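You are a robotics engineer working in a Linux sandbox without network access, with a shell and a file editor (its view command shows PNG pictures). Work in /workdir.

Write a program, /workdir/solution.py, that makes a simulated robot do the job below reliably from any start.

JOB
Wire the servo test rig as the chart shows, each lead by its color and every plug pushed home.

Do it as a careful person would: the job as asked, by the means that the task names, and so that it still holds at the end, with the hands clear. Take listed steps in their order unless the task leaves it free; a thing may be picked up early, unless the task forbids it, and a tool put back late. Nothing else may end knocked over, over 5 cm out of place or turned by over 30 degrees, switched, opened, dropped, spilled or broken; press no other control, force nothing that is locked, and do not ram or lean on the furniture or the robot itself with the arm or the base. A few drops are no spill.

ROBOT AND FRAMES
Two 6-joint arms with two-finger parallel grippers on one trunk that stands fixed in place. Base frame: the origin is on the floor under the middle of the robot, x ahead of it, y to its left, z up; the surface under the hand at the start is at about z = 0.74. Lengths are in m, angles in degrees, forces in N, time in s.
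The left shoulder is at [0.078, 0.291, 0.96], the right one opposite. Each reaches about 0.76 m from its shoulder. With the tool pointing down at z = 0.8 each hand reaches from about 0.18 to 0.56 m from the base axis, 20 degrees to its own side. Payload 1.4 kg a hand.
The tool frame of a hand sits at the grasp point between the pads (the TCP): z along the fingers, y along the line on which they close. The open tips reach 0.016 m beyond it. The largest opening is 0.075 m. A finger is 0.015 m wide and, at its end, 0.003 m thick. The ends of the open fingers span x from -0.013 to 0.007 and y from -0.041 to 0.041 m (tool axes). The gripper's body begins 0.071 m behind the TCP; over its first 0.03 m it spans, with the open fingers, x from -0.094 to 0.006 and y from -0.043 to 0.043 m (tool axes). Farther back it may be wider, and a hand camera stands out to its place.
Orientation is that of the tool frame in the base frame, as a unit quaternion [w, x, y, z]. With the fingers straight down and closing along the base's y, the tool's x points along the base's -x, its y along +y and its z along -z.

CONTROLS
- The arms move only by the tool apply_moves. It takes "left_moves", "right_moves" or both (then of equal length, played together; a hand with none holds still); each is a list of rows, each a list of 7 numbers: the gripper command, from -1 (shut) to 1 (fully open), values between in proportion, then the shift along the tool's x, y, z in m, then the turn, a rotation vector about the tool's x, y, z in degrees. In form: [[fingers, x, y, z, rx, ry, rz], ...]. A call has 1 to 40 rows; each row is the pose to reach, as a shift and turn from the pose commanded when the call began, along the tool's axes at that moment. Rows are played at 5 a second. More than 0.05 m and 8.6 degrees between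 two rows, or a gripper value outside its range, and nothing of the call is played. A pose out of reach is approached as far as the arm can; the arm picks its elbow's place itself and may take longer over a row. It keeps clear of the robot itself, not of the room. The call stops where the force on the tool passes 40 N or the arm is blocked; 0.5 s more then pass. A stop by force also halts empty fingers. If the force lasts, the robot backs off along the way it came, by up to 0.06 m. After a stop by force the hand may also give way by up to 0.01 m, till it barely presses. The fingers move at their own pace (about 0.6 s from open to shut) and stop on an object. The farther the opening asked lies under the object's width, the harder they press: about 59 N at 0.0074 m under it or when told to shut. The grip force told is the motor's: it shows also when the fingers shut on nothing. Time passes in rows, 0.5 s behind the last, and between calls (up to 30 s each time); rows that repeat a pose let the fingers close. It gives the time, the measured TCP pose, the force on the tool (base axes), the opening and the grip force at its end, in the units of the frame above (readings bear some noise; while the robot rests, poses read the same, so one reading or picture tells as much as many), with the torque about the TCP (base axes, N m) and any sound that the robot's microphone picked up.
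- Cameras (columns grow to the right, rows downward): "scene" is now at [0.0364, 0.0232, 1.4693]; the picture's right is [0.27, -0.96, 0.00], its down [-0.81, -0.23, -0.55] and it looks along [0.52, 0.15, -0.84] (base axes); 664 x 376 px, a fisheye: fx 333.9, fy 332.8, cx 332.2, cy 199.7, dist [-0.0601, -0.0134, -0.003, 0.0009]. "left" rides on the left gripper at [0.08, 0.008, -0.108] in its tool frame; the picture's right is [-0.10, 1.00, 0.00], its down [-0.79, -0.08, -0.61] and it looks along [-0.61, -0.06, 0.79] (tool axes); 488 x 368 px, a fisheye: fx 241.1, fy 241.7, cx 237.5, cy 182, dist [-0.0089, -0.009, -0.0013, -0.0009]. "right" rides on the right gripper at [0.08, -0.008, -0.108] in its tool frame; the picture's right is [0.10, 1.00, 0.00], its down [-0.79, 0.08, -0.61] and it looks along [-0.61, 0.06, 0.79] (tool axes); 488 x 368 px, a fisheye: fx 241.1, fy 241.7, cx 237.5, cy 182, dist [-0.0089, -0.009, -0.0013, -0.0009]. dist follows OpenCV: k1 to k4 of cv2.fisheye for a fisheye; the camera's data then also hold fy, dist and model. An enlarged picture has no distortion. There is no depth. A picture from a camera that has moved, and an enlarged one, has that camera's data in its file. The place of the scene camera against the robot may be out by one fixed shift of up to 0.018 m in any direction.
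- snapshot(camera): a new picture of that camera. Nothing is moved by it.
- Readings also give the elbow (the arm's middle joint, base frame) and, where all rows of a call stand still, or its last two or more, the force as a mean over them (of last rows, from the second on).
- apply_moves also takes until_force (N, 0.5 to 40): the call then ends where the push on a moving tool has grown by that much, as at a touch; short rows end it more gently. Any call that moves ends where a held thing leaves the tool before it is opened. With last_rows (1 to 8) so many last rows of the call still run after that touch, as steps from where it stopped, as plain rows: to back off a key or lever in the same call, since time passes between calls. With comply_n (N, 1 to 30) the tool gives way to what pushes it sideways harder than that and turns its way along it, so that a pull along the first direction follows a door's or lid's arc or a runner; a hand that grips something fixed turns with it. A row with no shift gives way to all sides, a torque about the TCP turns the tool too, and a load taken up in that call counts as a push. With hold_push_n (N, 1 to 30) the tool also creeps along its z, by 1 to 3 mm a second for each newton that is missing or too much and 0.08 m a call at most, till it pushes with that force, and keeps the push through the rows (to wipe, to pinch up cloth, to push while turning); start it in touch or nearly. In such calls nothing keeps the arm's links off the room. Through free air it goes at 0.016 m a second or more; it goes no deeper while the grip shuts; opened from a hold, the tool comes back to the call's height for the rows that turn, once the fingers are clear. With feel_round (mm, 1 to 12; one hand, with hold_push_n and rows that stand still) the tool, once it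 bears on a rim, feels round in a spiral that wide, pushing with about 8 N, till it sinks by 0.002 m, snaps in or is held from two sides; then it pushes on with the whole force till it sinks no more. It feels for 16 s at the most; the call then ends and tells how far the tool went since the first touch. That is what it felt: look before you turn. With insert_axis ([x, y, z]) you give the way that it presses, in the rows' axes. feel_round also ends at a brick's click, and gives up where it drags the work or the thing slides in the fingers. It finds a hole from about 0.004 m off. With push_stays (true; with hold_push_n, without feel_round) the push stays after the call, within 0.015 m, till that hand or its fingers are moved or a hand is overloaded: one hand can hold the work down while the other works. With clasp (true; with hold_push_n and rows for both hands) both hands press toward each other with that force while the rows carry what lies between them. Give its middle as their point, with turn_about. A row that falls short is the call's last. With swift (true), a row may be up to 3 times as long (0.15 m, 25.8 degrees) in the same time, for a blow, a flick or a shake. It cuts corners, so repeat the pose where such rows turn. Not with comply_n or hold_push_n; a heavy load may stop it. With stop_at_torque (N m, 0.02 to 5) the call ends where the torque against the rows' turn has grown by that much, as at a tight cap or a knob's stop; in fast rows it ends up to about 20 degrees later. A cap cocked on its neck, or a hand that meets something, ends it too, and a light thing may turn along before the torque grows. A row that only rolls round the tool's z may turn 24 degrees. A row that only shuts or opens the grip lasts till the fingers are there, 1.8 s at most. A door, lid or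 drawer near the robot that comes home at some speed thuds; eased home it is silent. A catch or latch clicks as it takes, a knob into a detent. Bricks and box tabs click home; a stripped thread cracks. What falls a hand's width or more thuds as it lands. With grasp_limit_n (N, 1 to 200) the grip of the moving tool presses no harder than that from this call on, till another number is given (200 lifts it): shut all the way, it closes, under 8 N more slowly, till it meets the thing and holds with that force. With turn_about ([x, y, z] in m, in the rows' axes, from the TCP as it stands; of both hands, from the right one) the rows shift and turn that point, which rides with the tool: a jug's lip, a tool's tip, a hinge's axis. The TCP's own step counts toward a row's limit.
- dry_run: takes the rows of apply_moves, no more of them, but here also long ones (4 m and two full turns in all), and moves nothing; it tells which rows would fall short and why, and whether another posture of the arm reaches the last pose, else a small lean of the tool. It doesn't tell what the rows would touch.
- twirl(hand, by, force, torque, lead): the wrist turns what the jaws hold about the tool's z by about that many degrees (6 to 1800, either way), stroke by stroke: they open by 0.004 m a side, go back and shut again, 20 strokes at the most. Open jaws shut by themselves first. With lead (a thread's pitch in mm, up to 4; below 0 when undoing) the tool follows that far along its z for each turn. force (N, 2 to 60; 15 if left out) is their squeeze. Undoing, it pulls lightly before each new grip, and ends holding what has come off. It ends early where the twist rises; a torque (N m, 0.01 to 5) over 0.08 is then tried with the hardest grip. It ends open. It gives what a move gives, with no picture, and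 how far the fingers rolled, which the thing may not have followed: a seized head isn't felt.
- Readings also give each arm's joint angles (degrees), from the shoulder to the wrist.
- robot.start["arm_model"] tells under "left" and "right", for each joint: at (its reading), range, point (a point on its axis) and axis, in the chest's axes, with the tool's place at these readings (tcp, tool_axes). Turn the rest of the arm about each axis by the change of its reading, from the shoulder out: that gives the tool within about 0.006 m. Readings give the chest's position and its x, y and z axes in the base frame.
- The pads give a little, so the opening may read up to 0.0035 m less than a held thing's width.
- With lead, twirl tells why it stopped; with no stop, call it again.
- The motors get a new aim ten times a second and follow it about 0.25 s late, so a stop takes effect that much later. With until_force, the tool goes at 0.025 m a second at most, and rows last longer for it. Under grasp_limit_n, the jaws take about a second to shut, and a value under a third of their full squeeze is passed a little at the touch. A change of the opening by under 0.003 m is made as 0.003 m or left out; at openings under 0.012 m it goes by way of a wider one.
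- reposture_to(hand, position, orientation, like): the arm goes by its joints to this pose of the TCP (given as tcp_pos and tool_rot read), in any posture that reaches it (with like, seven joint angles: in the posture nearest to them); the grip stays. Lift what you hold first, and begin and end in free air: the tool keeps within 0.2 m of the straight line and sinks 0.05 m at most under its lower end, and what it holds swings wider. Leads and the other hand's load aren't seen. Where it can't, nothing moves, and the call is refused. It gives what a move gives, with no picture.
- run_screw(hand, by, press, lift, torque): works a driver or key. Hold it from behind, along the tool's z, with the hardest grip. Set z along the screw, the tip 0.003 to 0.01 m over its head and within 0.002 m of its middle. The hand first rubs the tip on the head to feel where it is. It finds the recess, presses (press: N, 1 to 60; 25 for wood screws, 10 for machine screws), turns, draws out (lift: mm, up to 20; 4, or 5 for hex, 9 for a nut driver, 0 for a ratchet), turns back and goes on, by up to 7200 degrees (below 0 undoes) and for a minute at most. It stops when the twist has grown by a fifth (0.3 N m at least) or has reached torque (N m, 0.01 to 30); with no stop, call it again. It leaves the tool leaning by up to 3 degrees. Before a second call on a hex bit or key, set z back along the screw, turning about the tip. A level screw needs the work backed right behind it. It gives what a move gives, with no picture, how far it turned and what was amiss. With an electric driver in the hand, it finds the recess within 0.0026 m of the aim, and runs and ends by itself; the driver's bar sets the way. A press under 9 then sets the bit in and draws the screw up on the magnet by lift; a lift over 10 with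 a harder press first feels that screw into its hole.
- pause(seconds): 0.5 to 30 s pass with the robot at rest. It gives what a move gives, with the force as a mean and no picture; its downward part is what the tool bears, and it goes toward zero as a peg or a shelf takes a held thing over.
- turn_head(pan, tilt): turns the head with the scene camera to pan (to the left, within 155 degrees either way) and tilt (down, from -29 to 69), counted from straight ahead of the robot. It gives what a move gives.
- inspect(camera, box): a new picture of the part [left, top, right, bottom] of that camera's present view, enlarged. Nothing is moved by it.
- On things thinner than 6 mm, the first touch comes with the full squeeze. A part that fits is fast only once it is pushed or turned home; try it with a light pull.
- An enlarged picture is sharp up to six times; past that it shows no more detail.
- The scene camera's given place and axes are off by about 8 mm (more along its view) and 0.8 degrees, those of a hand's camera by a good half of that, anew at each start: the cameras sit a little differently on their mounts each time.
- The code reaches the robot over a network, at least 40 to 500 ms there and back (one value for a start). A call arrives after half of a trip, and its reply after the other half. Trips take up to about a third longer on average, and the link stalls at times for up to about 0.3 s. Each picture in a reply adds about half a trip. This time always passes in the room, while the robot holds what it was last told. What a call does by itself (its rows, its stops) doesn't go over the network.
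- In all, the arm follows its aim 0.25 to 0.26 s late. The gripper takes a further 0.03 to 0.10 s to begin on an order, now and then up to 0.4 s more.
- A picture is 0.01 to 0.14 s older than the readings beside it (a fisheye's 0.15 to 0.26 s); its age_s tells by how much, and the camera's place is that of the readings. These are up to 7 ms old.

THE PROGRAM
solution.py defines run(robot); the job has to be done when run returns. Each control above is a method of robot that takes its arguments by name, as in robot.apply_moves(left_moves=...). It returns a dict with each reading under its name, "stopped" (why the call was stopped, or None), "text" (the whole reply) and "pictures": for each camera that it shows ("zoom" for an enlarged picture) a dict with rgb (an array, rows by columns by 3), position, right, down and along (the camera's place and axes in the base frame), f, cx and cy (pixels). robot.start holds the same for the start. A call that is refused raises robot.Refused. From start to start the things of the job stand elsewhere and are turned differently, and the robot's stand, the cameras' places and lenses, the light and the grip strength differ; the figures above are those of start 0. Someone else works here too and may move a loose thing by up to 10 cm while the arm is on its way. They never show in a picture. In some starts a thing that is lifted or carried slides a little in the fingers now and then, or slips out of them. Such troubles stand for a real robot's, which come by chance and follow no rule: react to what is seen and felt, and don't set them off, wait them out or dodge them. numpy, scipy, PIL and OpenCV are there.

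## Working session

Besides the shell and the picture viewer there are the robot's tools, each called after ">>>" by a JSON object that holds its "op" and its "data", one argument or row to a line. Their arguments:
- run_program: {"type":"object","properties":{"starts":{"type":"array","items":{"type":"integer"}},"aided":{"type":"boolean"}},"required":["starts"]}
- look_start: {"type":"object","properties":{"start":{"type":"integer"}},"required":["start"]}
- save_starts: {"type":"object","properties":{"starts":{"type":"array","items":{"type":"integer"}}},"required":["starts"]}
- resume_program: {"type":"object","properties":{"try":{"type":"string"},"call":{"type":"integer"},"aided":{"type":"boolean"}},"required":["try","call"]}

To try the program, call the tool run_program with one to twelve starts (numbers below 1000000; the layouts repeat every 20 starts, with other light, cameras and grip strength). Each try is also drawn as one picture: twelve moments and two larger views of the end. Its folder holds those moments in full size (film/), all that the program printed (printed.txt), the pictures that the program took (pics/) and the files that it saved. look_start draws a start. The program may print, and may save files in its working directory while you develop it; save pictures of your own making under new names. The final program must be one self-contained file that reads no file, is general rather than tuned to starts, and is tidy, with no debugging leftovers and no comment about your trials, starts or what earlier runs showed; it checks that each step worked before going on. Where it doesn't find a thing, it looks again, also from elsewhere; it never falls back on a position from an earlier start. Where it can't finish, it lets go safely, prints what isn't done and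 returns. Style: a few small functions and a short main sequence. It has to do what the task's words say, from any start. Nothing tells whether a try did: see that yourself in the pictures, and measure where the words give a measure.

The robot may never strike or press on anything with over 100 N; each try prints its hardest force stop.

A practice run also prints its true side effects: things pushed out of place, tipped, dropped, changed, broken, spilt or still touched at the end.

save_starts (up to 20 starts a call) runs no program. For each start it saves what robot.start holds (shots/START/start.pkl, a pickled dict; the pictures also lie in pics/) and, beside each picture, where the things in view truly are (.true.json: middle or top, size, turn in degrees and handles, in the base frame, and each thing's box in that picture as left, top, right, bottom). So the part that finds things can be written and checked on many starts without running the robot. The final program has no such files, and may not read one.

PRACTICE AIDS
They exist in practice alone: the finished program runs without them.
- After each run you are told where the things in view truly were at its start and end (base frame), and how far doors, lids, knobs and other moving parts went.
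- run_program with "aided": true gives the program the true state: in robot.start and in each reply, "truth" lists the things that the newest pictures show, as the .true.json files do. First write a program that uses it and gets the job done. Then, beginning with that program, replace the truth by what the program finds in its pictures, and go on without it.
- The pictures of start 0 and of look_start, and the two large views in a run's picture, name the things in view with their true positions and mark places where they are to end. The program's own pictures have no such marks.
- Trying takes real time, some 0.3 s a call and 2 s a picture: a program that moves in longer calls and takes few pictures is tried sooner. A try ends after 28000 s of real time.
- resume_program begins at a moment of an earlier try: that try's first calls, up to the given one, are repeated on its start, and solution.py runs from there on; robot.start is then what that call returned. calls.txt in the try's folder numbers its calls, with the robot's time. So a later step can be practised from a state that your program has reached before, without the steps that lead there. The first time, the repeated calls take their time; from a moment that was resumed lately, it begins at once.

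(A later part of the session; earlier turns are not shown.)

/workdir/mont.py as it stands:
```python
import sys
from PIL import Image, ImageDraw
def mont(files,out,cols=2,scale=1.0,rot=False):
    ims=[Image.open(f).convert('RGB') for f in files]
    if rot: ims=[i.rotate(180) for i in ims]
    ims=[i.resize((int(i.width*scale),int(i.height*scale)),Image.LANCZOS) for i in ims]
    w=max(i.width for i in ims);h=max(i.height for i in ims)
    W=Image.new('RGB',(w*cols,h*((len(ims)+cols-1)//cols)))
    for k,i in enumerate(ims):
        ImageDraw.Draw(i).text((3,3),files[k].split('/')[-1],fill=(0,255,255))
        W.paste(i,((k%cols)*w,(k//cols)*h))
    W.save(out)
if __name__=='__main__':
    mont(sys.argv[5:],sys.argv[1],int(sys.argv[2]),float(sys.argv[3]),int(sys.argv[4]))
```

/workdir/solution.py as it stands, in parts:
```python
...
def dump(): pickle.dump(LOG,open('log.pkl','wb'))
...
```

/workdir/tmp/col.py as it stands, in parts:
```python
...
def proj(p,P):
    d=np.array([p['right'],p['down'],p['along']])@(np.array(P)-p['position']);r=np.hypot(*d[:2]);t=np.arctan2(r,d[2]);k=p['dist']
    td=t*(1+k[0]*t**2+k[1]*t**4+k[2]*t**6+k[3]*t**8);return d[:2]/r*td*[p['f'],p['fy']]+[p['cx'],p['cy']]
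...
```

View /workdir/tmp/a.png

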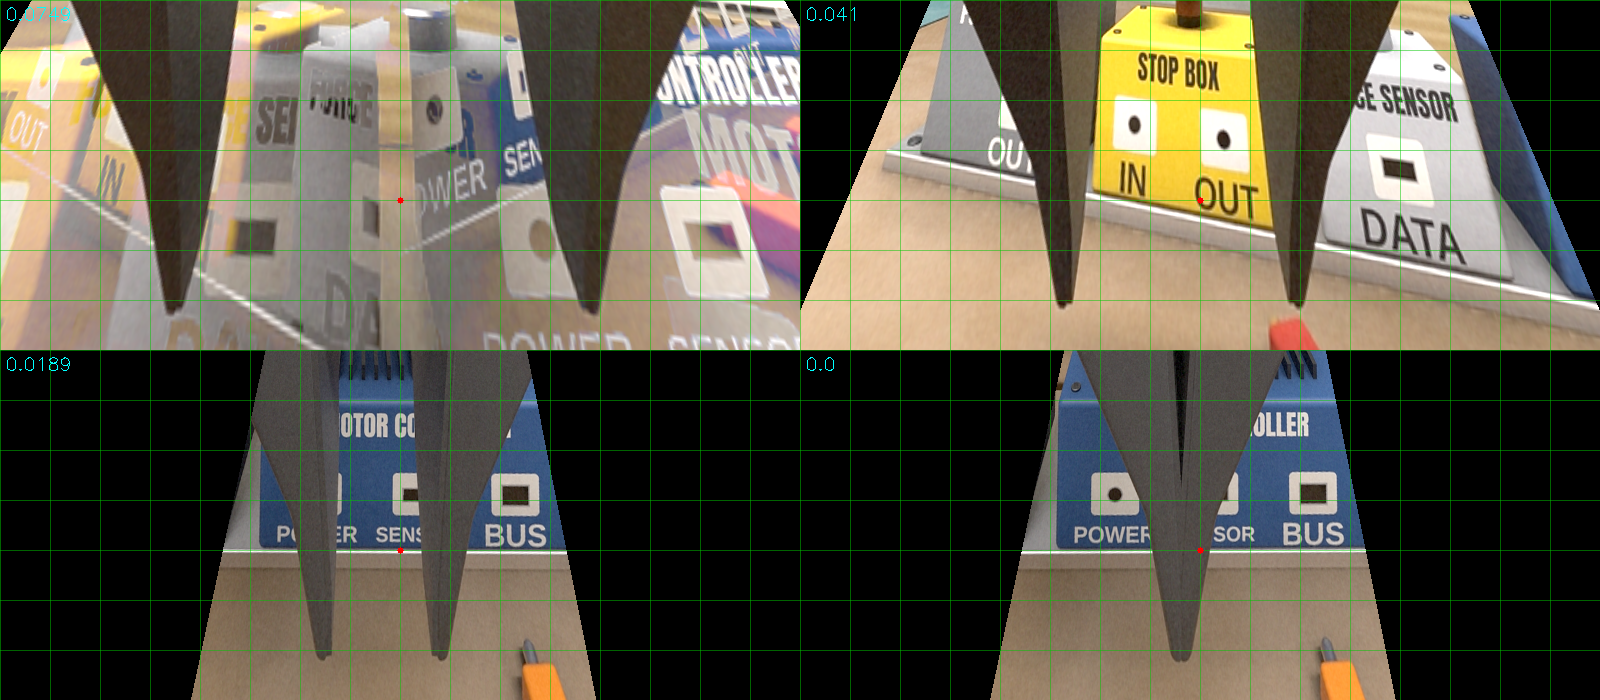

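```bash
mkdir -p /workdir/src; cd /workdir; cat > src/a_base.py <<'EOF'
"""Wire the servo test rig: six leads, each into its two sockets as the chart shows."""
import cv2
import numpy as np
from numpy.linalg import inv, norm
from scipy.ndimage import gaussian_filter1d
from scipy.optimize import least_squares, minimize
from scipy.spatial.transform import Rotation

# The rig's frame: origin in the middle of the row of sockets, x into the devices, y left, z up.
TABLE_Z = 0.74
SOCKET_Z = 0.771
SOCKET_Y = 0.3425 - np.cumsum([0, 71, 48, 81, 85, 50, 50, 71, 48, 62, 48, 71]) / 1000
BARREL, FLAT, BLOCK = (0.0035, 0.0035), (0.00695, 0.00315), (0.00685, 0.0048)
HOLES = [BARREL] * 3 + [FLAT, BARREL, FLAT] + [BLOCK] * 6      # half width, half height
PLATE = (0.012, 0.010)
POWER_OUT, STOP_IN, STOP_OUT, FORCE_DATA, MOTOR_POWER, MOTOR_SENSOR, MOTOR_BUS, \
    SHOULDER_IN, SHOULDER_OUT, ELBOW_IN, ELBOW_OUT, WRIST_IN = range(12)
CHART = {"red": (POWER_OUT, STOP_IN), "orange": (STOP_OUT, MOTOR_POWER),
         "white": (FORCE_DATA, MOTOR_SENSOR), "blue": (MOTOR_BUS, SHOULDER_IN),
         "green": (SHOULDER_OUT, ELBOW_IN), "yellow": (ELBOW_OUT, WRIST_IN)}

# A plug's frame: origin in the middle of its body, x towards its pin, z up.
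BODY_LENGTH, BODY_HEIGHT, SLEEVE_LENGTH = 0.030, 0.014, 0.011
BODY_WIDTH = dict(red=0.014, orange=0.014, white=0.017, blue=0.017, green=0.017, yellow=0.017)
PIN_LENGTH = dict(red=0.009, orange=0.009, white=0.008, blue=0.012, green=0.012, yellow=0.012)

LEAN = 25                                   # the fingers slant, so the tool leans to clear the devices
FINGERTIP = np.array([0.007, 0.0015, 0.016])  # a finger's rear corner, y counted from its pad
FULL_OPENING = 0.075


class Setback(Exception):
    """A step did not work; the plug is tried anew."""


# ---------------------------------------------------------------- poses

def pose(rot, pos):
    out = np.eye(4)
    out[:3, :3], out[:3, 3] = rot, pos
    return out


def step(x=0.0, y=0.0, z=0.0, rx=0.0, ry=0.0, rz=0.0):
    """The pose of a shift and a rotation vector."""
    return pose(cv2.Rodrigues(np.array([rx, ry, rz], float))[0], (x, y, z))


def as_step(t):
    return np.r_[t[:3, 3], Rotation.from_matrix(t[:3, :3]).as_rotvec()]


def transform(t, points):
    return np.asarray(points) @ t[:3, :3].T + t[:3, 3]


def heading(t):
    return np.arctan2(t[1, 0], t[0, 0])


def leaning(degrees):
    """The tool pointing down, leant forward."""
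    return step(ry=np.pi - np.radians(degrees))
EOF
cat > src/b_arm.py <<'EOF'


# ---------------------------------------------------------------- arms

class Arm:
    """One arm. Poses are true ones: the readings are corrected by the joints' learnt zero errors."""
    JOINTS = [0, 1, 3, 4, 5, 6]
    FRICTION = np.radians([0.25, 1.1, 1.1, 0.8, 0.7, 0.7])    # how far each joint trails its aim

    def __init__(self, robot, side):
        self.robot, self.side = robot, side
        self.sign = 1 if side == "left" else -1
        model, chest = robot.start["arm_model"][side], np.array(robot.start["chest position"])
        self.q0 = np.radians(model["at"])[self.JOINTS]
        self.limits = np.radians(model["range"])[self.JOINTS]
        self.pivots = np.array(model["point"])[self.JOINTS] + chest
        self.axes = np.array([a / norm(a) for a in np.array(model["axis"])[self.JOINTS]])
        self.tool0 = pose(Rotation.from_matrix(np.transpose(model["tool_axes"])).as_matrix(),
                          model["tcp"] + chest)
        self.zero_error = np.zeros(6)
        self.opening = FULL_OPENING
        self.read(robot.start)
        self.aim, self.q_aim = self.forward(self.q)[0], self.q
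        self.lens = robot.start["pictures"][side]
        self.mount = inv(self.aim) @ camera_pose(self.lens)

    def forward(self, q):
        """The tool's pose and Jacobian at these joint angles."""
        t, pivots, axes = np.eye(4), [], []
        for pivot, axis, angle in zip(self.pivots, self.axes, q - self.q0):
            pivots.append(transform(t, pivot))
            axes.append(t[:3, :3] @ axis)
            rot = cv2.Rodrigues(axis * angle)[0]
            t = t @ pose(rot, pivot - rot @ pivot)
        t = t @ self.tool0
        return t, np.c_[np.cross(axes, t[:3, 3] - pivots), axes].T

    def inverse(self, goal, q):
        """The joint angles near q that give this pose, or None."""
        for _ in range(60):
            t, jac = self.forward(q)
            error = np.r_[goal[:3, 3] - t[:3, 3], as_step(goal @ inv(t))[3:]]
            if norm(error) < 2e-5:
                return q
            change = np.linalg.solve(jac.T @ jac + 1e-5 * np.eye(6), jac.T @ error)
            q = q + change * min(1, 0.3 / abs(change).max())
        return None

    def read(self, reply):
        w, *xyz = reply[self.side + "_tool_rot"]
        measured = pose(Rotation.from_quat([*xyz, w]).as_matrix(), reply[self.side + "_tcp_pos"])
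        coarse = np.radians(reply[self.side + "_joint angles"])[self.JOINTS]
        fine = self.inverse(measured, coarse)
        self.q = coarse if fine is None else fine
        self.width = reply[self.side + "_grip_width"]
        self.force = np.array(reply.get(self.side + "_mean force", reply[self.side + "_force"]))
        self.reply = reply

    @property
    def tool(self):
        return self.forward(self.q + self.zero_error)[0]

    def joints_for(self, goal, q=None):
        """The motor angles for a true pose, or None if it is out of reach."""
        q = self.inverse(goal, (self.q if q is None else q) + self.zero_error)
        if q is None:
            return None
        q = q - self.zero_error
        margin = np.radians([4, 4, 12, 4, 4, 4])
        return q if np.all((q > self.limits[:, 0] + margin) & (q < self.limits[:, 1] - margin)) else None

    def play(self, path, **options):
        """Send motor angles as rows."""
        fingers = 2 * self.opening / FULL_OPENING - 1
        for first in range(0, len(path), 40):
            part = path[first:first + 40]
            aims = [self.forward(q)[0] for q in part]
            steps = [as_step(inv(self.aim) @ aim) for aim in aims]
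            rows = [[fingers, *s[:3].tolist(), *np.degrees(s[3:]).tolist()] for s in steps]
            self.read(self.robot.apply_moves(**{self.side + "_moves": rows}, **options))
            self.aim, self.q_aim = aims[-1], part[-1]
            dev_move(self)  # DEV
            if self.reply["stopped"]:
                self.aim, self.q_aim = self.forward(self.q)[0], self.q
                raise Setback(self.reply["stopped"])

    def route(self, goals, stride):
        """Motor angles along straight lines through these poses."""
        path, q, last = [], self.q_aim, self.forward(self.q_aim + self.zero_error)[0]
        for goal in goals:
            shift, turn = goal[:3, 3] - last[:3, 3], as_step(inv(last) @ goal)[3:]
            count = int(max(norm(shift) / stride, norm(turn) / np.radians(6.5))) + 1
            for share in np.arange(1, count + 1) / count:
                q = self.joints_for(step(*shift * share) @ last @ step(0, 0, 0, *turn * share), q)
                if q is None:
                    raise Setback("out of reach")
                path.append(q)
            last = goal
        return path

    def move(self, *goals, stride=0.03):
        """Go through these poses, and lead each joint by its friction at the end."""
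        path = self.route(goals, stride)
        travel = path[-1] - (path[-2] if len(path) > 1 else self.q)
        end = path[-1] + 0.6 * self.FRICTION * np.tanh(travel / np.radians(0.3))
        self.play(path + [end])

    def settle(self, goal, tolerance=0.0005):
        """Creep to a pose nearby, against the joints' friction."""
        want = self.joints_for(goal)
        if want is None:
            raise Setback("out of reach")
        for _ in range(7):
            miss = as_step(inv(goal) @ self.tool)
            dev_print('   settle', miss[:3] * 1000, np.degrees(miss[3:]), np.degrees(want - self.q).round(2), np.degrees(self.q_aim - self.q).round(2))  # DEV
            if norm(miss[:3]) < tolerance and norm(miss[3:]) < 20 * tolerance:
                return
            error, lead = want - self.q, self.q_aim - self.q
            pulling = lead * np.sign(error) > 0.7 * self.FRICTION
            lead = np.where(pulling, lead, 0.7 * self.FRICTION * np.sign(error))
            lead = np.where(abs(error) < np.radians(0.02), 0.5 * (self.q_aim - self.q), lead)
            self.play([(self.q_aim + want + lead) / 2, want + lead])

    def grip(self, opening):
        self.opening = opening
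        self.play([self.q_aim] * 2)

    def look(self, centre, half_angle):
        """An enlarged picture round a point of the tool's frame."""
        x, y, z = transform(inv(self.mount), centre)
        ray = np.array([x, y]) * np.arctan2(np.hypot(x, y), z) / np.hypot(x, y)
        middle = ray * self.lens["f"] + (self.lens["cx"], self.lens["cy"])
        half = np.radians(half_angle) * self.lens["f"]
        box = np.clip([*middle - half, *middle + half], 0, self.lens["rgb"].shape[1::-1] * 2)
        picture = self.robot.inspect(camera=self.side, box=[int(v) for v in box])["pictures"]["zoom"]
        view = View(picture, self.tool @ self.mount)
        view.q, view.tool, view.width = self.q, self.tool, self.width
        dev_view(self, view)  # DEV
        return view
EOF
cat > src/c_view.py <<'EOF'


# ---------------------------------------------------------------- pictures

def camera_pose(picture):
    axes = np.transpose([picture["right"], picture["down"], picture["along"]])
    return pose(Rotation.from_matrix(axes).as_matrix(), picture["position"])


class View:
    """An enlarged (undistorted) picture with its camera's pose."""

    def __init__(self, picture, camera):
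        self.rgb = picture["rgb"].astype(np.float32)
        self.f, self.centre = picture["f"], np.array([picture["cx"], picture["cy"]])
        self.camera = camera

    def project(self, frame, points):
        p = transform(inv(self.camera) @ frame, points)
        return p[..., :2] / np.maximum(p[..., 2:], 1e-3) * self.f + self.centre

    def sample(self, image, frame, points):
        """The image's values at these points; NaN outside of it."""
        uv = self.project(frame, points).reshape(len(points), -1, 2).astype(np.float32)
        values = cv2.remap(image, uv, None, cv2.INTER_LINEAR, borderValue=(np.nan,) * 4)
        return values.reshape(points.shape[:-1] + image.shape[2:])

    def outline(self, frame, solids):
        """How much of each pixel these convex solids cover."""
        mask = np.zeros(self.rgb.shape[:2], np.uint8)
        for corners in solids:
            hull = cv2.convexHull((self.project(frame, corners) * 16).clip(-1e6, 1e6).astype(np.int32))
            cv2.fillConvexPoly(mask, hull, 1, cv2.LINE_8, 4)
        return mask


def finger_solids(width):
    """Both fingers as convex pieces in the tool's frame."""
    sections = [(0.016, -0.004, 0.003), (-0.008, -0.023, 0.008), (-0.07, -0.07, 0.036)]
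    rings = [[(x, y, z) for x in (front, 0.008) for y in (width / 2, width / 2 + thick)]
             for z, front, thick in sections]
    return [np.array(rings[k] + rings[k + 1]) * (1, side, 1) for k in (0, 1) for side in (1, -1)]


def grid(a, b):
    return np.meshgrid(a, b, indexing="ij")


# ---------------------------------------------------------------- finding the rig

def rig_edges():
    """Short pieces of the plates' and holes' outlines: middle, way from light to dark, half length, socket."""
    pieces = []
    for socket, (y, hole) in enumerate(zip(SOCKET_Y, HOLES)):
        for axis in (0, 1):
            along, half = np.eye(3)[2 - axis], PLATE[1 - axis] / 2 - 0.001
            for out in (np.eye(3)[1 + axis], -np.eye(3)[1 + axis]):
                pieces += [((0, y, 0) + out * PLATE[axis] + along * s, out, half, socket) for s in (-half, half)]
                pieces.append(((0, y, 0) + out * hole[axis], -out,
                               0.0007 if hole == BARREL else hole[1 - axis] - 0.001, socket))
    return [np.array(column) for column in zip(*pieces)]


EDGES = rig_edges()


def match_plates(view, rig, guesses, reach, hidden=None):
    """Slide the pattern of plates over the picture; gives the best of the guesses, shifted to fit."""
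    n = int(reach * 1000)
    z, y = grid(np.arange(-14 - n, 15 + n) / 1000, np.arange(-360 - n, 361 + n) / 1000)
    pattern = np.zeros(y.shape, np.float32)
    for middle, hole in zip(SOCKET_Y, HOLES):
        for (w, h), value in ((np.add(PLATE, 0.003), -1), (PLATE, 1), (hole, -1)):
            pattern[(abs(y - middle) < w) & (abs(z) < h)] = value
    pattern[pattern > 0] = (pattern < 0).sum() / (pattern > 0).sum()
    light = np.log(view.rgb.min(2) + 12)
    if hidden is not None:
        light[hidden > 0] = np.nan
    best = (-np.inf, rig)
    for guess in guesses:
        front = view.sample(light, rig @ guess, np.dstack([0 * y, y, z]))
        known = np.isfinite(front).astype(np.float32)
        front = np.nan_to_num(front)
        front = np.clip(front - cv2.blur(front, (15, 15)) / (cv2.blur(known, (15, 15)) + 1e-3), -0.25, 0.25)
        score = cv2.matchTemplate(front * known, pattern[n:-n, n:-n], cv2.TM_CCORR)
        _, top, _, (col, row) = cv2.minMaxLoc(score)
        if top > best[0]:
            best = (top, rig @ guess @ step(0, (col - n) / 1000, (row - n) / 1000))
    return best[1]


def find_edges(view, rig, reach, hidden):
    """For each piece of outline: whether it shows, and how far off it lies."""
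    middle, out, half, socket = EDGES
    across = np.arange(-reach - 0.0006, reach + 0.00061, 0.0001)
    along = np.cross(out, (1, 0, 0))[:, None] * half[:, None, None] * np.linspace(-1, 1, 9)[:, None]
    points = (middle[:, None] + out[:, None] * across[:, None])[:, :, None] + along[:, None]
    rgb = view.sample(view.rgb, rig, points)
    light = np.where(np.isin(socket, (STOP_IN, STOP_OUT))[:, None, None], rgb[..., 2], rgb[..., 0])
    seen = np.isfinite(light).all((1, 2))
    if hidden is not None:
        seen &= view.sample(hidden.astype(np.float32), rig, points[:, len(across) // 2]).sum(1) == 0
    light = np.nan_to_num(light)
    fall = -7.5 * gaussian_filter1d(light, 3, axis=1, order=1) / (light.max((1, 2), keepdims=True) + 12)
    fall = np.sort(fall, axis=2)[:, :, :7].mean(2)
    peak = fall[:, 6:-6].argmax(1) + 6
    before, top, after = (fall[np.arange(len(fall)), peak + k] for k in (-1, 0, 1))
    offset = across[peak] + 0.00005 * (before - after) / np.minimum(before - 2 * top + after, -1e-9)
    return seen & (top > 0.03) & (top >= before) & (top >= after), offset


def fit_rig(view, rig, doubt, reaches, hidden=None):
    """The rig's pose that fits the plates' edges, and the number of edges that agree with it.
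    doubt: how far off the given pose may be, in metres and radians."""
    middle, out = EDGES[:2]
    pivot = step(y=np.clip((inv(rig) @ view.camera)[1, 3], -0.34, 0.34))
    spread = np.r_[np.repeat(doubt, 3), 0.0002]

    def moved(x):
        return rig @ pivot @ step(*x[:6]) @ inv(pivot)

    def misses(x):
        back = inv(moved(x))
        eye = transform(back, view.camera[:3, 3])
        rays = transform(back, found) - eye
        return ((eye - rays * eye[0] / rays[:, :1] - middle[seen]) * out[seen]).sum(1) - x[6]

    x = np.zeros(7)
    for reach in reaches:
        seen, offset = find_edges(view, moved(x), reach, hidden)
        found = transform(moved(x), (middle + out * offset[:, None])[seen])
        x = least_squares(lambda v: np.r_[misses(v) * 5 / reach, v / spread], x, loss="cauchy",
                          x_scale=spread, max_nfev=25).x
    dev_print('   rig fit', (abs(misses(x)) < reach / 3).sum(), seen.sum(), 'med %.3f bias %.2f' % (np.median(abs(misses(x))) * 1000, x[6] * 1000))  # DEV
    return moved(x), int((abs(misses(x)) < reach / 3).sum())
EOF
cat > src/d_cal.py <<'EOF'


# ---------------------------------------------------------------- calibration

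def find_fingertips(arm, views):
    """Correct the camera's place on the hand by where the two fingertips show."""
    view = views[0]
    light = cv2.GaussianBlur(np.max([v.rgb[..., 0] for v in views], axis=0), (0, 0), 0.8)
    eye, rays = arm.mount[:3, 3], []
    for side in (1, -1):
        middle = side * (view.width / 2 + FINGERTIP[1])
        z, y = grid(np.arange(-0.008, 0.036, 0.0002), middle + np.arange(-0.016, 0.016, 0.0002))
        patch = view.sample(light, view.tool, np.dstack([FINGERTIP[0] + 0 * y, y, z]))
        dark, bright = np.percentile(patch[:30], 10), np.median(patch[-60:])
        count, labels, stats, _ = cv2.connectedComponentsWithStats((patch < (dark + bright) / 2).astype(np.uint8))
        finger = labels == 1 + stats[1:, cv2.CC_STAT_AREA].argmax()
        end = z[finger.sum(1) > 6].max()
        tip = finger & (z > end - 0.002)
        ray = np.array([FINGERTIP[0], y[tip].mean(), end]) - eye
        rays.append(ray / ray[0])
        dev_print('   tip', dark, bright, tip.sum(), y[tip].mean(), end)  # DEV
    between = (rays[0] + rays[1]) / 2 * (view.width + 2 * FINGERTIP[1]) / (rays[0][1] - rays[1][1])
    shift = FINGERTIP * (1, 0, 1) - between - eye
    dev_print('   mount shift', shift * 1000)  # DEV
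    if norm(shift) < 0.015:
        arm.mount = step(*shift) @ arm.mount


def learn_errors(arms, sightings, rig):
    """The joints' zero errors and the rig's pose that explain all sightings of the rig."""
    def unpack(x):
        return step(x[0], x[1], SOCKET_Z, rz=x[2]), dict(zip(arms, x[3:].reshape(-1, 6)))

    def misses(x):
        place, zero = unpack(x)
        out = [x[3:] / np.tile(np.radians([0.7, 0.7, 0.7, 2.5, 2.5, 2.5]), len(arms))]
        for arm, q, seen in sightings:
            pivot = step(y=inv(seen)[1, 3])
            camera = arm.forward(q + zero[arm])[0] @ arm.mount
            out.append(as_step(inv(place @ pivot) @ camera @ seen @ pivot) / np.repeat([0.001, 0.01], 3))
        return np.concatenate(out)

    first = np.r_[rig[:2, 3], heading(rig), np.concatenate([arm.zero_error for arm in arms])]
    result = least_squares(misses, first, loss="soft_l1", max_nfev=20)
    rig, zero = unpack(result.x)
    for arm in arms:
        arm.zero_error = zero[arm]
    dev_print('   learnt', rig[:3, 3], np.degrees(heading(rig)), np.degrees(result.x[3:]).round(1), '\n', result.fun[6 * len(arms):].reshape(-1, 6).round(1))  # DEV
    return rig
EOF
cat > src/z_dev.py <<'EOF'


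# DEV helpers
import pickle
np.set_printoptions(precision=2, suppress=True, linewidth=200)
DEV = dict(views=[], tag='')
def dev_print(*a): print(*a)
def dev_move(arm):
    r = arm.reply
    extra = [l for l in r['text'].split('\n') if not l.startswith(('left_', 'right_', 'chest', 'head', 'time_s', 'left joints', 'right joints', 'stops so'))]
    if extra: print('   !!', arm.side, r['time_s'], extra)
def dev_view(arm, view):
    d = dict(view.__dict__); d['rgb'] = view.rgb.astype(np.uint8)
    if arm is not None: d.update(side=arm.side, mount=arm.mount, zero=arm.zero_error, truth=arm.reply.get('truth'), time=arm.reply['time_s'])
    d['tag'] = DEV['tag']; d['rig'] = DEV.get('rig')
    DEV['views'].append(d); view.n = len(DEV['views']) - 1
def dev_dump(): pickle.dump(DEV['views'], open('views.pkl', 'wb'))
EOF
cat > src/x_exp.py <<'EOF'


def parked(arm):
    return step(0.2, arm.sign * 0.56, 0.99, rz=arm.sign * 0.7) @ leaning(0)


def scene_view(robot, box):
    picture = robot.inspect(camera="scene", box=box)["pictures"]["zoom"]
    view = View(picture, camera_pose(picture))
    dev_view(None, view)
    return view


def locate_rig(robot):
    robot.turn_head(pan=8, tilt=58)
    view = scene_view(robot, [140, 60, 520, 330])
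    x, y = grid(np.arange(0.4, 0.75, 0.002), np.arange(-0.35, 0.55, 0.002))
    top = np.nan_to_num(view.sample(view.rgb, np.eye(4), np.dstack([x, y, 0 * x + 0.8])))
    blue = ((top[..., 2] > 1.5 * top[..., 0] + 5) & (top[..., 2] > 1.15 * top[..., 1])).astype(np.float32)
    _, _, _, (col, row) = cv2.minMaxLoc(cv2.GaussianBlur(cv2.blur(blue, (80, 35)), (0, 0), 3))
    rig = step(x[row, col] - 0.025, y[row, col] - SOCKET_Y[MOTOR_SENSOR], SOCKET_Z)
    print('blue guess', rig[:3, 3] * 1000)
    rig = match_plates(view, rig, [step(rz=a) for a in np.radians(np.arange(-12, 12.1, 0.5))], 0.06)
    eye = view.camera[:3, 3]
    rig[:3, 3] = eye + (rig[:3, 3] - eye) * (SOCKET_Z - eye[2]) / (rig[2, 3] - eye[2])
    rig, count = fit_rig(view, rig, (0.02, 0.015), (0.005, 0.004, 0.003, 0.002))
    print('scene rig', as_step(rig) * [1000, 1000, 1000, 57.3, 57.3, 57.3], count)
    return rig


def sight_rig(arm, rig, first):
    view = arm.look((0, 0, 0), 33)
    hidden = cv2.dilate(view.outline(view.tool, finger_solids(view.width)), np.ones((5, 5)))
    pivot = step(y=(inv(rig) @ view.camera)[1, 3])
    if first:
        guesses = [pivot @ step(x=x, rx=a) @ inv(pivot) for x in np.arange(-0.03, 0.031, 0.0075) for a in np.radians([-6, -3, 0, 3, 6])]
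    else:
        guesses = [pivot @ step(x=x, rx=a) @ inv(pivot) for x in np.arange(-0.01, 0.011, 0.005) for a in np.radians([-2, 0, 2])]
    seen = match_plates(view, rig, guesses, 0.04 if first else 0.015, hidden)
    seen, count = fit_rig(view, seen, (0.02, 0.1), (0.004, 0.003, 0.002, 0.001, 0.001), hidden)
    return view, inv(view.camera) @ seen, count


def setup(robot):
    arms = [Arm(robot, s) for s in ("left", "right")]
    for arm in arms:
        arm.move(parked(arm))
    rig = locate_rig(robot)
    rig = step(*rig[:2, 3], SOCKET_Z, rz=heading(rig))
    sightings = []
    for arm in arms:
        views = []
        for k, (x, y, z, yaw, lean) in enumerate([(-0.10, 0.03, 0.06, 0, 25), (-0.10, 0.17, 0.04, -30, 15), (-0.10, 0.17, 0.04, 30, 15)]):
            goal = rig @ step(x, arm.sign * y, z, rz=np.radians(yaw)) @ leaning(lean)
            arm.move(*([step(z=0.08) @ goal] if k == 0 else []), goal)
            view, seen, count = sight_rig(arm, rig, k == 0)
            views.append(view)
            sightings.append((arm, view.q, seen))
            if k == 2:
                find_fingertips(arm, views)
            rig = learn_errors(arms, sightings, rig)
        arm.move(step(z=0.08) @ goal, parked(arm))
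    DEV['rig'] = rig
    return arms, rig


def truth(arm, name):
    return [t for t in arm.reply['truth'] if t['name'] == name]


def show(arm, name):
    p = arm.tool[:3, 3]
    ts = sorted(truth(arm, name), key=lambda t: norm(p - t['centre']))
    print('t', arm.reply['time_s'], 'tool', p * 1000, 'aim-q', np.degrees(arm.q_aim - arm.q), 'F', arm.force, 'w', arm.width, [(t['centre'], t['yaw'], t['tilt']) for t in ts[:1]])


def run(robot):
    try:
        arms, rig = setup(robot)
        L, R = arms
        for arm, colour, pick, socket in ((R, 'green', 1, 9), (L, 'orange', 0, 2)):
            ts = sorted([t for t in robot.start['truth'] if t['name'] == colour + ' plug'], key=lambda t: -t['centre'][1])
            t = ts[pick]
            plug = step(*t['centre'], rz=np.radians(t['yaw'] + 90)) @ step(x=(SLEEVE_LENGTH - PIN_LENGTH[colour]) / 2)
            hold = step(-0.007, 0, 0.012) @ leaning(LEAN)
            arm.opening = 0.036
            DEV['tag'] = 'over ' + colour
            arm.move(step(z=0.1) @ plug @ hold, step(z=0.03) @ plug @ hold)
            arm.settle(step(z=0.03) @ plug @ hold, 0.001)
            arm.look((0, 0, 0.03), 22)
            arm.move(step(z=0.004) @ plug @ hold, stride=0.01)
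            arm.settle(plug @ hold); show(arm, colour + ' plug')
            arm.look((0, 0, 0.008), 15)
            arm.grip(0); show(arm, colour + ' plug')
            DEV['tag'] = 'held ' + colour
            arm.look((0, 0, 0.008), 15)
            home = rig @ step(-BODY_LENGTH / 2, SOCKET_Y[socket])
            pre = home @ step(x=-PIN_LENGTH[colour] - 0.015) @ hold
            arm.move(step(z=0.05) @ plug @ hold, step(z=0.03) @ pre, pre)
            arm.settle(pre); show(arm, colour + ' plug')
            DEV['tag'] = 'pre ' + colour
            arm.look((0, 0, 0.008), 15)
            view, seen, count = sight_rig(arm, rig, False)
            now = view.camera @ seen
            print('rig now', as_step(inv(rig @ step(y=SOCKET_Y[socket])) @ now @ step(y=SOCKET_Y[socket])) * [1000, 1000, 1000, 57.3, 57.3, 57.3])
            home = now @ step(-BODY_LENGTH / 2, SOCKET_Y[socket])
            pre = home @ step(x=-PIN_LENGTH[colour] - 0.003) @ hold
            arm.settle(pre); show(arm, colour + ' plug')
            arm.look((0, 0, 0.008), 15)
            sight_rig(arm, rig, False)
            lead = arm.q_aim - arm.q
            DEV['tag'] = 'push ' + colour
            for d in np.arange(0.003, 0.05, 0.003):
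                q = arm.joints_for(home @ step(x=-PIN_LENGTH[colour] - 0.003 + d) @ hold)
                arm.play([q + lead] * 2); show(arm, colour + ' plug')
                if arm.force[0] < -30: break
            arm.look((0, 0, 0.008), 15)
            arm.play([arm.q] * 2); show(arm, colour + ' plug')
            arm.look((0, 0, 0.008), 15)
            arm.grip(0.027); show(arm, colour + ' plug')
            arm.move(step(x=-0.01, z=0.04) @ arm.tool)
            arm.look((0, 0, 0.03), 20); show(arm, colour + ' plug')
            arm.move(step(x=-0.03, z=0.08) @ arm.tool, parked(arm))
    finally:
        dev_dump()
EOF
cat src/a_base.py src/b_arm.py src/c_view.py src/d_cal.py src/z_dev.py src/x_exp.py > solution.py; python3 -c "import solution"
```

```text
(no output)
```

>>> {"op": "run_program", "data": {
  "starts": [0],
  "aided": true
}}

```text
start 0: the program crashed; ended at 105 s after 71 calls; force stops 0; side effects: rig green lead b is still touched; picture: runs/006_start0/film.png
truly, at the start (base frame, m): red lead middle [0.355, 0.222, 0.748]; red plug middle [0.423, 0.296, 0.747], turned -60.0 degrees; red plug middle [0.457, 0.238, 0.747], turned -60.0 degrees; orange lead middle [0.37, -0.027, 0.743]; orange plug middle [0.468, 0.011, 0.747], turned -88.0 degrees; orange plug middle [0.47, -0.057, 0.747], turned -88.0 degrees; white lead middle [0.321, -0.261, 0.743]; white plug middle [0.419, -0.229, 0.747], turned -91.0 degrees; white plug middle [0.418, -0.297, 0.747], turned -91.0 degrees; blue lead middle [0.247, 0.269, 0.743]; blue plug middle [0.335, 0.328, 0.747], turned -75.0 degrees; blue plug middle [0.352, 0.262, 0.747], turned -75.0 degrees; green lead middle [0.305, -0.17, 0.743]; green plug middle [0.401, -0.125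, 0.747], turned -84.0 degrees; green plug middle [0.408, -0.193, 0.747], turned -84.0 degrees; yellow lead middle [0.3, 0.074, 0.743]
truly, at the end (base frame, m): red lead middle [0.355, 0.222, 0.748]; red plug middle [0.423, 0.296, 0.747], turned -60.0 degrees; red plug middle [0.457, 0.238, 0.747], turned -60.0 degrees; orange lead middle [0.37, -0.027, 0.743]; orange plug middle [0.468, 0.011, 0.747], turned -88.0 degrees; orange plug middle [0.47, -0.057, 0.747], turned -88.0 degrees; white lead middle [0.321, -0.261, 0.743]; white plug middle [0.419, -0.229, 0.747], turned -91.0 degrees; white plug middle [0.418, -0.297, 0.747], turned -91.0 degrees; blue lead middle [0.247, 0.269, 0.743]; blue plug middle [0.335, 0.328, 0.747], turned -75.0 degrees; blue plug middle [0.352, 0.262, 0.747], turned -75.0 degrees; green lead middle [0.379, -0.166, 0.759]; green plug middle [0.441, -0.085, 0.747], turned -63.0 degrees; green plug middle [0.496, -0.176, 0.781], turned -90.0 degrees; yellow lead middle [0.3, 0.074, 0.743]
 -0.175, 0.779], -91.0, 84)]
t 94.3 tool [ 488.27 -179.18  789.41] aim-q [-0.53  1.1  -2.16 -2.37 -0.17 -0.47] F [-8.3 -1.5 -0.4] w 0.0157 [([0.496, -0.175, 0.779], -91.0, 83)]
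t 95.4 tool [ 488.78 -179.38  789.49] aim-q [-0.56  1.34 -2.51 -2.59 -0.09 -0.53] F [-8.2 -2.   0.2] w 0.0157 [([0.496, -0.176, 0.779], -91.0, 83)]
t 96.5 tool [ 489.08 -179.57  789.78] aim-q [-0.58  1.55 -2.72 -3.05  0.02 -0.6 ] F [-9.7 -0.2 -0.1] w 0.0157 [([0.496, -0.176, 0.779], -91.0, 83)]
t 97.5 tool [ 489.39 -179.47  789.97] aim-q [-0.72  1.61 -2.67 -3.81 -0.09 -0.74] F [-8.6 -1.8  1.2] w 0.0157 [([0.496, -0.176, 0.78], -91.0, 82)]
t 98.6 tool [ 489.6  -179.56  790.27] aim-q [-0.8   1.56 -2.35 -4.92 -0.1  -0.75] F [-9.7 -1.4  2.4] w 0.0157 [([0.496, -0.176, 0.78], -91.0, 81)]
t 99.7 tool [ 489.91 -179.66  790.46] aim-q [-0.89  1.8  -2.68 -5.22 -0.15 -0.85] F [-10.9  -1.6   2.1] w 0.0157 [([0.496, -0.176, 0.78], -91.0, 81)]
t 100.7 tool [ 490.11 -179.66  790.64] aim-q [-0.91  2.1  -3.14 -5.38  0.04 -0.91] F [-11.1  -1.6   3.4] w 0.0157 [([0.496, -0.176, 0.78], -91.0, 80)]
t 101.8 tool [ 490.52 -179.75  790.93] aim-q [-1.    2.07 -2.91 -6.31  0.01 -0.8 ] F [-11.7  -1.2   3. ] w 0.0157 [([0.496, -0.176, 0.78], -90.0, 80)]
t 102.9 tool [ 490.93 -179.74  791.12] aim-q [-1.06  2.04 -2.73 -7.17  0.08 -0.79] F [-13.   -0.9   4.8] w 0.0157 [([0.496, -0.176, 0.781], -90.0, 79)]
t 103.9 tool [ 491.33 -179.94  791.29] aim-q [-1.02  2.16 -2.86 -7.68  0.35 -0.7 ] F [-14.   -1.9   4.6] w 0.0157 [([0.496, -0.176, 0.781], -90.0, 78)]
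t 105.0 tool [ 491.64 -180.13  791.47] aim-q [-1.05  2.43 -3.28 -7.88  0.43 -0.75] F [-14.   -1.7   5.4] w 0.0157 [([0.496, -0.176, 0.781], -90.0, 78)]
Traceback (most recent call last):
  File "solution.py", line 521, in run
    arm.play([arm.q] * 2); show(arm, colour + ' plug')
    ~~~~~~~~^^^^^^^^^^^^^
  File "solution.py", line 143, in play
    self.read(self.robot.apply_moves(**{self.side + "_moves": rows}, **options))
              ~~~~~~~~~~~~~~~~~~~~~~^^^^^^^^^^^^^^^^^^^^^^^^^^^^^^^^^^^^^^^^^^^
Refused: row 1 steps farther than a row can; nothing moved
```

```bash
cd /workdir; head -88 runs/006_start0/printed.txt | cut -c1-170 | grep -v "^ \[" ;  P=runs/006_start0/pics; F=($(ls $P/*zoom.png)); python3 mont.py tmp/a.png 3 .9 1 ${F[@]:8:7}
```

```text
blue guess [557.   46.5 771. ]
   rig fit 130 144 med 0.218 bias 0.15
scene rig [529.09  43.48 782.59   0.22  -0.18   0.67] 130
   rig fit 65 65 med 0.057 bias 0.09
   learnt [0.53 0.05 0.77] -0.15186843157471502 [ 0.   0.3  0.1 -1.9  1.1  0.1 -0.   0.  -0.   0.   0.  -0. ] 
   rig fit 34 35 med 0.053 bias 0.08
   learnt [0.53 0.05 0.77] -0.39356374431266755 [ 0.   0.2  0.2 -2.   1.3 -0.1 -0.   0.   0.   0.  -0.   0. ] 
   rig fit 27 29 med 0.056 bias 0.12
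   tip 28.402142 104.929634 110 0.04233181818181808 0.025199999999999945
   tip 28.042706 112.30698 171 -0.03589736842105275 0.016999999999999956
   mount shift [-0.31 -3.24 -4.56]
   learnt [0.52 0.05 0.77] 0.17363175148444204 [-0.   0.6  0.8 -2.9  1.3  0.4  0.   0.  -0.  -0.  -0.   0. ] 
   rig fit 51 52 med 0.063 bias 0.23
   learnt [0.52 0.04 0.77] -0.8720103235560372 [ 1.   0.4  1.  -2.9  1.3  0.4 -0.3  1.   0.1 -0.3  1.7  0.2] 
   rig fit 31 31 med 0.033 bias 0.28
   learnt [0.52 0.05 0.77] -0.4488885900342628 [ 0.9  0.4  1.1 -3.   1.4  0.7 -0.3  1.   0.3 -0.9  1.7 -0.6] 
   rig fit 36 36 med 0.079 bias 0.21
   tip 19.934486 100.0663 185 0.041588918918918805 0.013999999999999964
   tip 25.539457 51.65945 422 -0.04048317535545032 0.018399999999999955
   mount shift [-3.69 -0.16  6.13]
   learnt [0.52 0.05 0.77] -0.2124447633728969 [ 0.7  0.6  0.9 -2.9  1.4  0.6  0.3  0.5  0.2 -0.2  1.9 -0.1] 
   settle [ 2.36 -1.62 -4.16] [-0.55  0.56 -0.38] [ 0.42  0.93 -0.38 -0.97  0.81  0.72] [ 0.42  1.59  0.28 -1.45  0.81  0.72]
   settle [ 2.3  -2.    1.89] [ 0.01  0.21 -0.04] [ 0.31 -0.28 -0.36  0.46  0.15  0.3 ] [ 0.72  1.31 -1.13 -0.99  0.97  1.02]
   settle [-0.89  1.68  0.85] [ 0.14 -0.16 -0.07] [-0.34 -0.26  0.23  0.12 -0.31 -0.23] [ 0.38 -1.03 -0.9   0.68  0.66  0.79]
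   settle [-0.24 -0.17  0.78] [0.07 0.09 0.19] [ 0.05 -0.23  0.2  -0.06 -0.03 -0.15] [-0.13 -1.26  0.97  0.62 -0.52 -0.64]
   settle [-4.16  1.29 -5.84] [ 0.06 -0.28  0.07] [-0.22  1.18  0.38 -1.33 -0.21 -0.25] [-0.19  1.1   0.42 -0.91  0.   -0.04]
   settle [-0.09  0.02 -0.69] [0.07 0.09 0.19] [-0.01  0.12  0.07 -0.29 -0.06 -0.21] [-0.21  1.21  0.84 -1.21 -0.55 -0.7 ]
   settle [ 1.22 -0.3   0.12] [ 0.03 -0.02 -0.04] [-0.01  0.05 -0.32  0.29 -0.03  0.03] [-0.11  1.26  0.52 -0.92 -0.58 -0.67]
   settle [ 2.57 -0.53  1.25] [ 0.01  0.21 -0.04] [ 0.03 -0.23 -0.33  0.36  0.04  0.05] [-0.02  1.03 -1.1   0.92 -0.54  0.54]
   settle [-1.5   0.75  0.29] [ 0.12 -0.15 -0.18] [-0.17 -0.13  0.31 -0.07 -0.22  0.03] [ 0.   -0.9  -0.8   0.85  0.27  0.57]
   settle [-0.7   0.02  0.37] [ 0.03 -0.02 -0.04] [ 0.01 -0.12  0.19 -0.06 -0.03  0.04] [-0.17 -1.01  0.96 -0.62 -0.52  0.62]
   settle [ 2.81 -0.47  0.37] [ 0.01  0.45 -0.03] [ 0.03 -0.11 -0.19 -0.14  0.1   0.02] [-0.05 -1.13  0.77 -0.76 -0.42  0.64]
t 66.8 tool [ 398.52 -194.3   757.69] aim-q [ 0.12 -1.21 -0.98 -0.82  0.41  0.62] F [ 0.4  0.3 -1.7] w 0.0358 [([0.408, -0.193, 0.747], -84.0, 90)]
t 68.2 tool [ 399.22 -194.5   757.88] aim-q [ 0.17 -1.22 -0.93 -0.74  0.41  0.68] F [-0.08 -0.03 -0.44] w 0.016 [([0.408, -0.19, 0.747], -84.0, 90)]
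   settle [ 2.67  3.07 -5.24] [-0.87 -0.07 -1.01] [-0.4   1.23 -1.16  0.2   0.65  0.68] [-0.4   1.89 -0.5  -0.28  0.65  0.68]
   settle [ 8.31 -2.17  3.53] [ 0.12  0.98 -0.32] [ 0.08 -0.39 -0.98  0.39  0.19  0.26] [-0.33  1.5  -1.75  0.95  0.84  0.94]
   settle [-0.36  1.31  1.12] [ 0.08 -0.08  0.06] [-0.18 -0.29  0.24  0.08 -0.17 -0.22] [-0.   -1.06 -1.51  1.03  0.67  0.72]
   settle [ 7.85 -1.87  1.65] [ 0.26  1.22 -0.23] [ 0.   -0.24 -0.62 -0.41  0.1   0.07] [-0.17 -1.29  0.15  0.63 -0.39 -0.42]
   settle [ 6.81 -1.76  2.01] [ 0.42  0.86 -0.03] [-0.05 -0.23 -0.69 -0.04 -0.17 -0.14] [-0.14 -1.52 -1.46 -0.6   0.32  0.35]
   settle [-4.13  1.34  0.16] [-0.15 -0.41  0.12] [ 0.   -0.23  0.73 -0.06  0.02 -0.06] [-0.17 -1.75 -0.73 -0.66 -0.47 -0.55]
   settle [ 1.28 -0.41 -0.56] [ 0.14  0.06 -0.19] [-0.07  0.18 -0.29  0.01 -0.15  0.11] [-0.16 -1.57  0.48 -0.65  0.34 -0.44]
t 78.4 tool [ 470.15 -176.82  782.25] aim-q [-0.23  0.83 -1.06 -0.16 -0.55  0.48] F [-4.3 -1.5  0.2] w 0.016 [([0.479, -0.173, 0.773], -90.0, 90)]
   rig fit 42 44 med 0.055 bias 0.20
rig now [ 0.26 -1.64 -0.8  -0.14 -0.03  0.09]
   settle [12.16  1.58 -5.76] [-0.03  0.09  0.09] [-0.76  2.08 -3.64  1.39 -0.25 -0.8 ] [-0.23  0.83 -1.06 -0.16 -0.55  0.48]
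   settle [-1.07  2.89 -1.99] [-0.26 -0.72  0.16] [-0.36  0.57 -0.6   0.76 -0.1  -0.38] [-0.59  1.39 -1.66  1.32 -0.65 -0.87]
   settle [-1.3  -1.2  -0.65] [-0.08 -0.01 -0.13] [ 0.21  0.08  0.17 -0.2   0.16  0.33] [-0.38  1.47 -1.49  1.13 -0.49 -0.55]
   settle [ 2.28 -0.02  0.61] [ 0.1   0.34 -0.41] [-0.11 -0.12 -0.1  -0.14 -0.04  0.26] [ 0.07  1.35  0.67 -0.7   0.45  0.75]
   settle [ 1.9  -1.31  0.49] [-0.03  0.34  0.09] [ 0.18 -0.02 -0.22 -0.07  0.19  0.03] [ 0.   -0.79 -0.99 -0.77 -0.3   0.79]
   settle [ 0.24 -0.7   0.49] [-0.03 -0.02  0.09] [ 0.11 -0.01 -0.14  0.19  0.07  0.01] [ 0.29 -0.81 -1.13 -0.58  0.56  0.8 ]
   settle [0.41 0.19 0.41] [-0.06 -0.02 -0.02] [-0.02 -0.03 -0.11  0.17  0.04  0.01] [ 0.27 -0.43 -1.24  0.73  0.6   0.41]
t 86.9 tool [ 483.4  -178.14  781.95] aim-q [ 0.06 -0.78 -1.28  0.79  0.51  0.18] F [-0.6  0.2 -2.7] w 0.016 [([0.493, -0.176, 0.772], -90.0, 90)]
   rig fit 40 41 med 0.048 bias 0.22
t 89.0 tool [ 485.81 -178.22  784.04] aim-q [-0.1  -0.33 -1.64  0.85  0.19  0.01] F [-2.9 -0.2 -1. ] w 0.016 [([0.495, -0.175, 0.774], -90.0, 91)]
t 90.0 tool [ 486.02 -178.81  785.74] aim-q [-0.15  0.24 -2.11  0.5   0.13 -0.05] F [-3.4 -0.5 -0.5] w 0.016 [([0.495, -0.175, 0.776], -90.0, 91)]
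t 91.1 tool [ 486.86 -178.8   788.92] aim-q [-0.22  0.64 -1.78 -0.84  0.15 -0.15] F [-4.4 -0.7  0.1] w 0.0157 [([0.495, -0.175, 0.779], -91.0, 86)]
t 92.2 tool [ 487.36 -179.09  788.92] aim-q [-0.33  0.81 -2.   -1.21 -0.01 -0.24] F [-5.5 -1.9 -1.3] w 0.0157 [([0.495, -0.175, 0.779], -91.0, 84)]
t 93.2 tool [ 487.36 -179.49  789.11] aim-q [-0.38  1.06 -2.28 -1.68 -0.02 -0.32] F [-7.5 -1.3 -0.3] w 0.0157 [([0.495, -0.175, 0.779], -91.0, 84)]
t 94.3 tool [ 488.27 -179.18  789.41] aim-q [-0.53  1.1  -2.16 -2.37 -0.17 -0.47] F [-8.3 -1.5 -0.4] w 0.0157 [([0.496, -0.175, 0.779], -91.0, 83)]
t 95.4 tool [ 488.78 -179.38  789.49] aim-q [-0.56  1.34 -2.51 -2.59 -0.09 -0.53] F [-8.2 -2.   0.2] w 0.0157 [([0.496, -0.176, 0.779], -91.0, 83)]
t 96.5 tool [ 489.08 -179.57  789.78] aim-q [-0.58  1.55 -2.72 -3.05  0.02 -0.6 ] F [-9.7 -0.2 -0.1] w 0.0157 [([0.496, -0.176, 0.779], -91.0, 83)]
t 97.5 tool [ 489.39 -179.47  789.97] aim-q [-0.72  1.61 -2.67 -3.81 -0.09 -0.74] F [-8.6 -1.8  1.2] w 0.0157 [([0.496, -0.176, 0.78], -91.0, 82)]
t 98.6 tool [ 489.6  -179.56  790.27] aim-q [-0.8   1.56 -2.35 -4.92 -0.1  -0.75] F [-9.7 -1.4  2.4] w 0.0157 [([0.496, -0.176, 0.78], -91.0, 81)]
t 99.7 tool [ 489.91 -179.66  790.46] aim-q [-0.89  1.8  -2.68 -5.22 -0.15 -0.85] F [-10.9  -1.6   2.1] w 0.0157 [([0.496, -0.176, 0.78], -91.0, 81)]
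t 100.7 tool [ 490.11 -179.66  790.64] aim-q [-0.91  2.1  -3.14 -5.38  0.04 -0.91] F [-11.1  -1.6   3.4] w 0.0157 [([0.496, -0.176, 0.78], -91.0, 80)]
t 101.8 tool [ 490.52 -179.75  790.93] aim-q [-1.    2.07 -2.91 -6.31  0.01 -0.8 ] F [-11.7  -1.2   3. ] w 0.0157 [([0.496, -0.176, 0.78], -90.0, 80)]
t 102.9 tool [ 490.93 -179.74  791.12] aim-q [-1.06  2.04 -2.73 -7.17  0.08 -0.79] F [-13.   -0.9   4.8] w 0.0157 [([0.496, -0.176, 0.781], -90.0, 79)]
```

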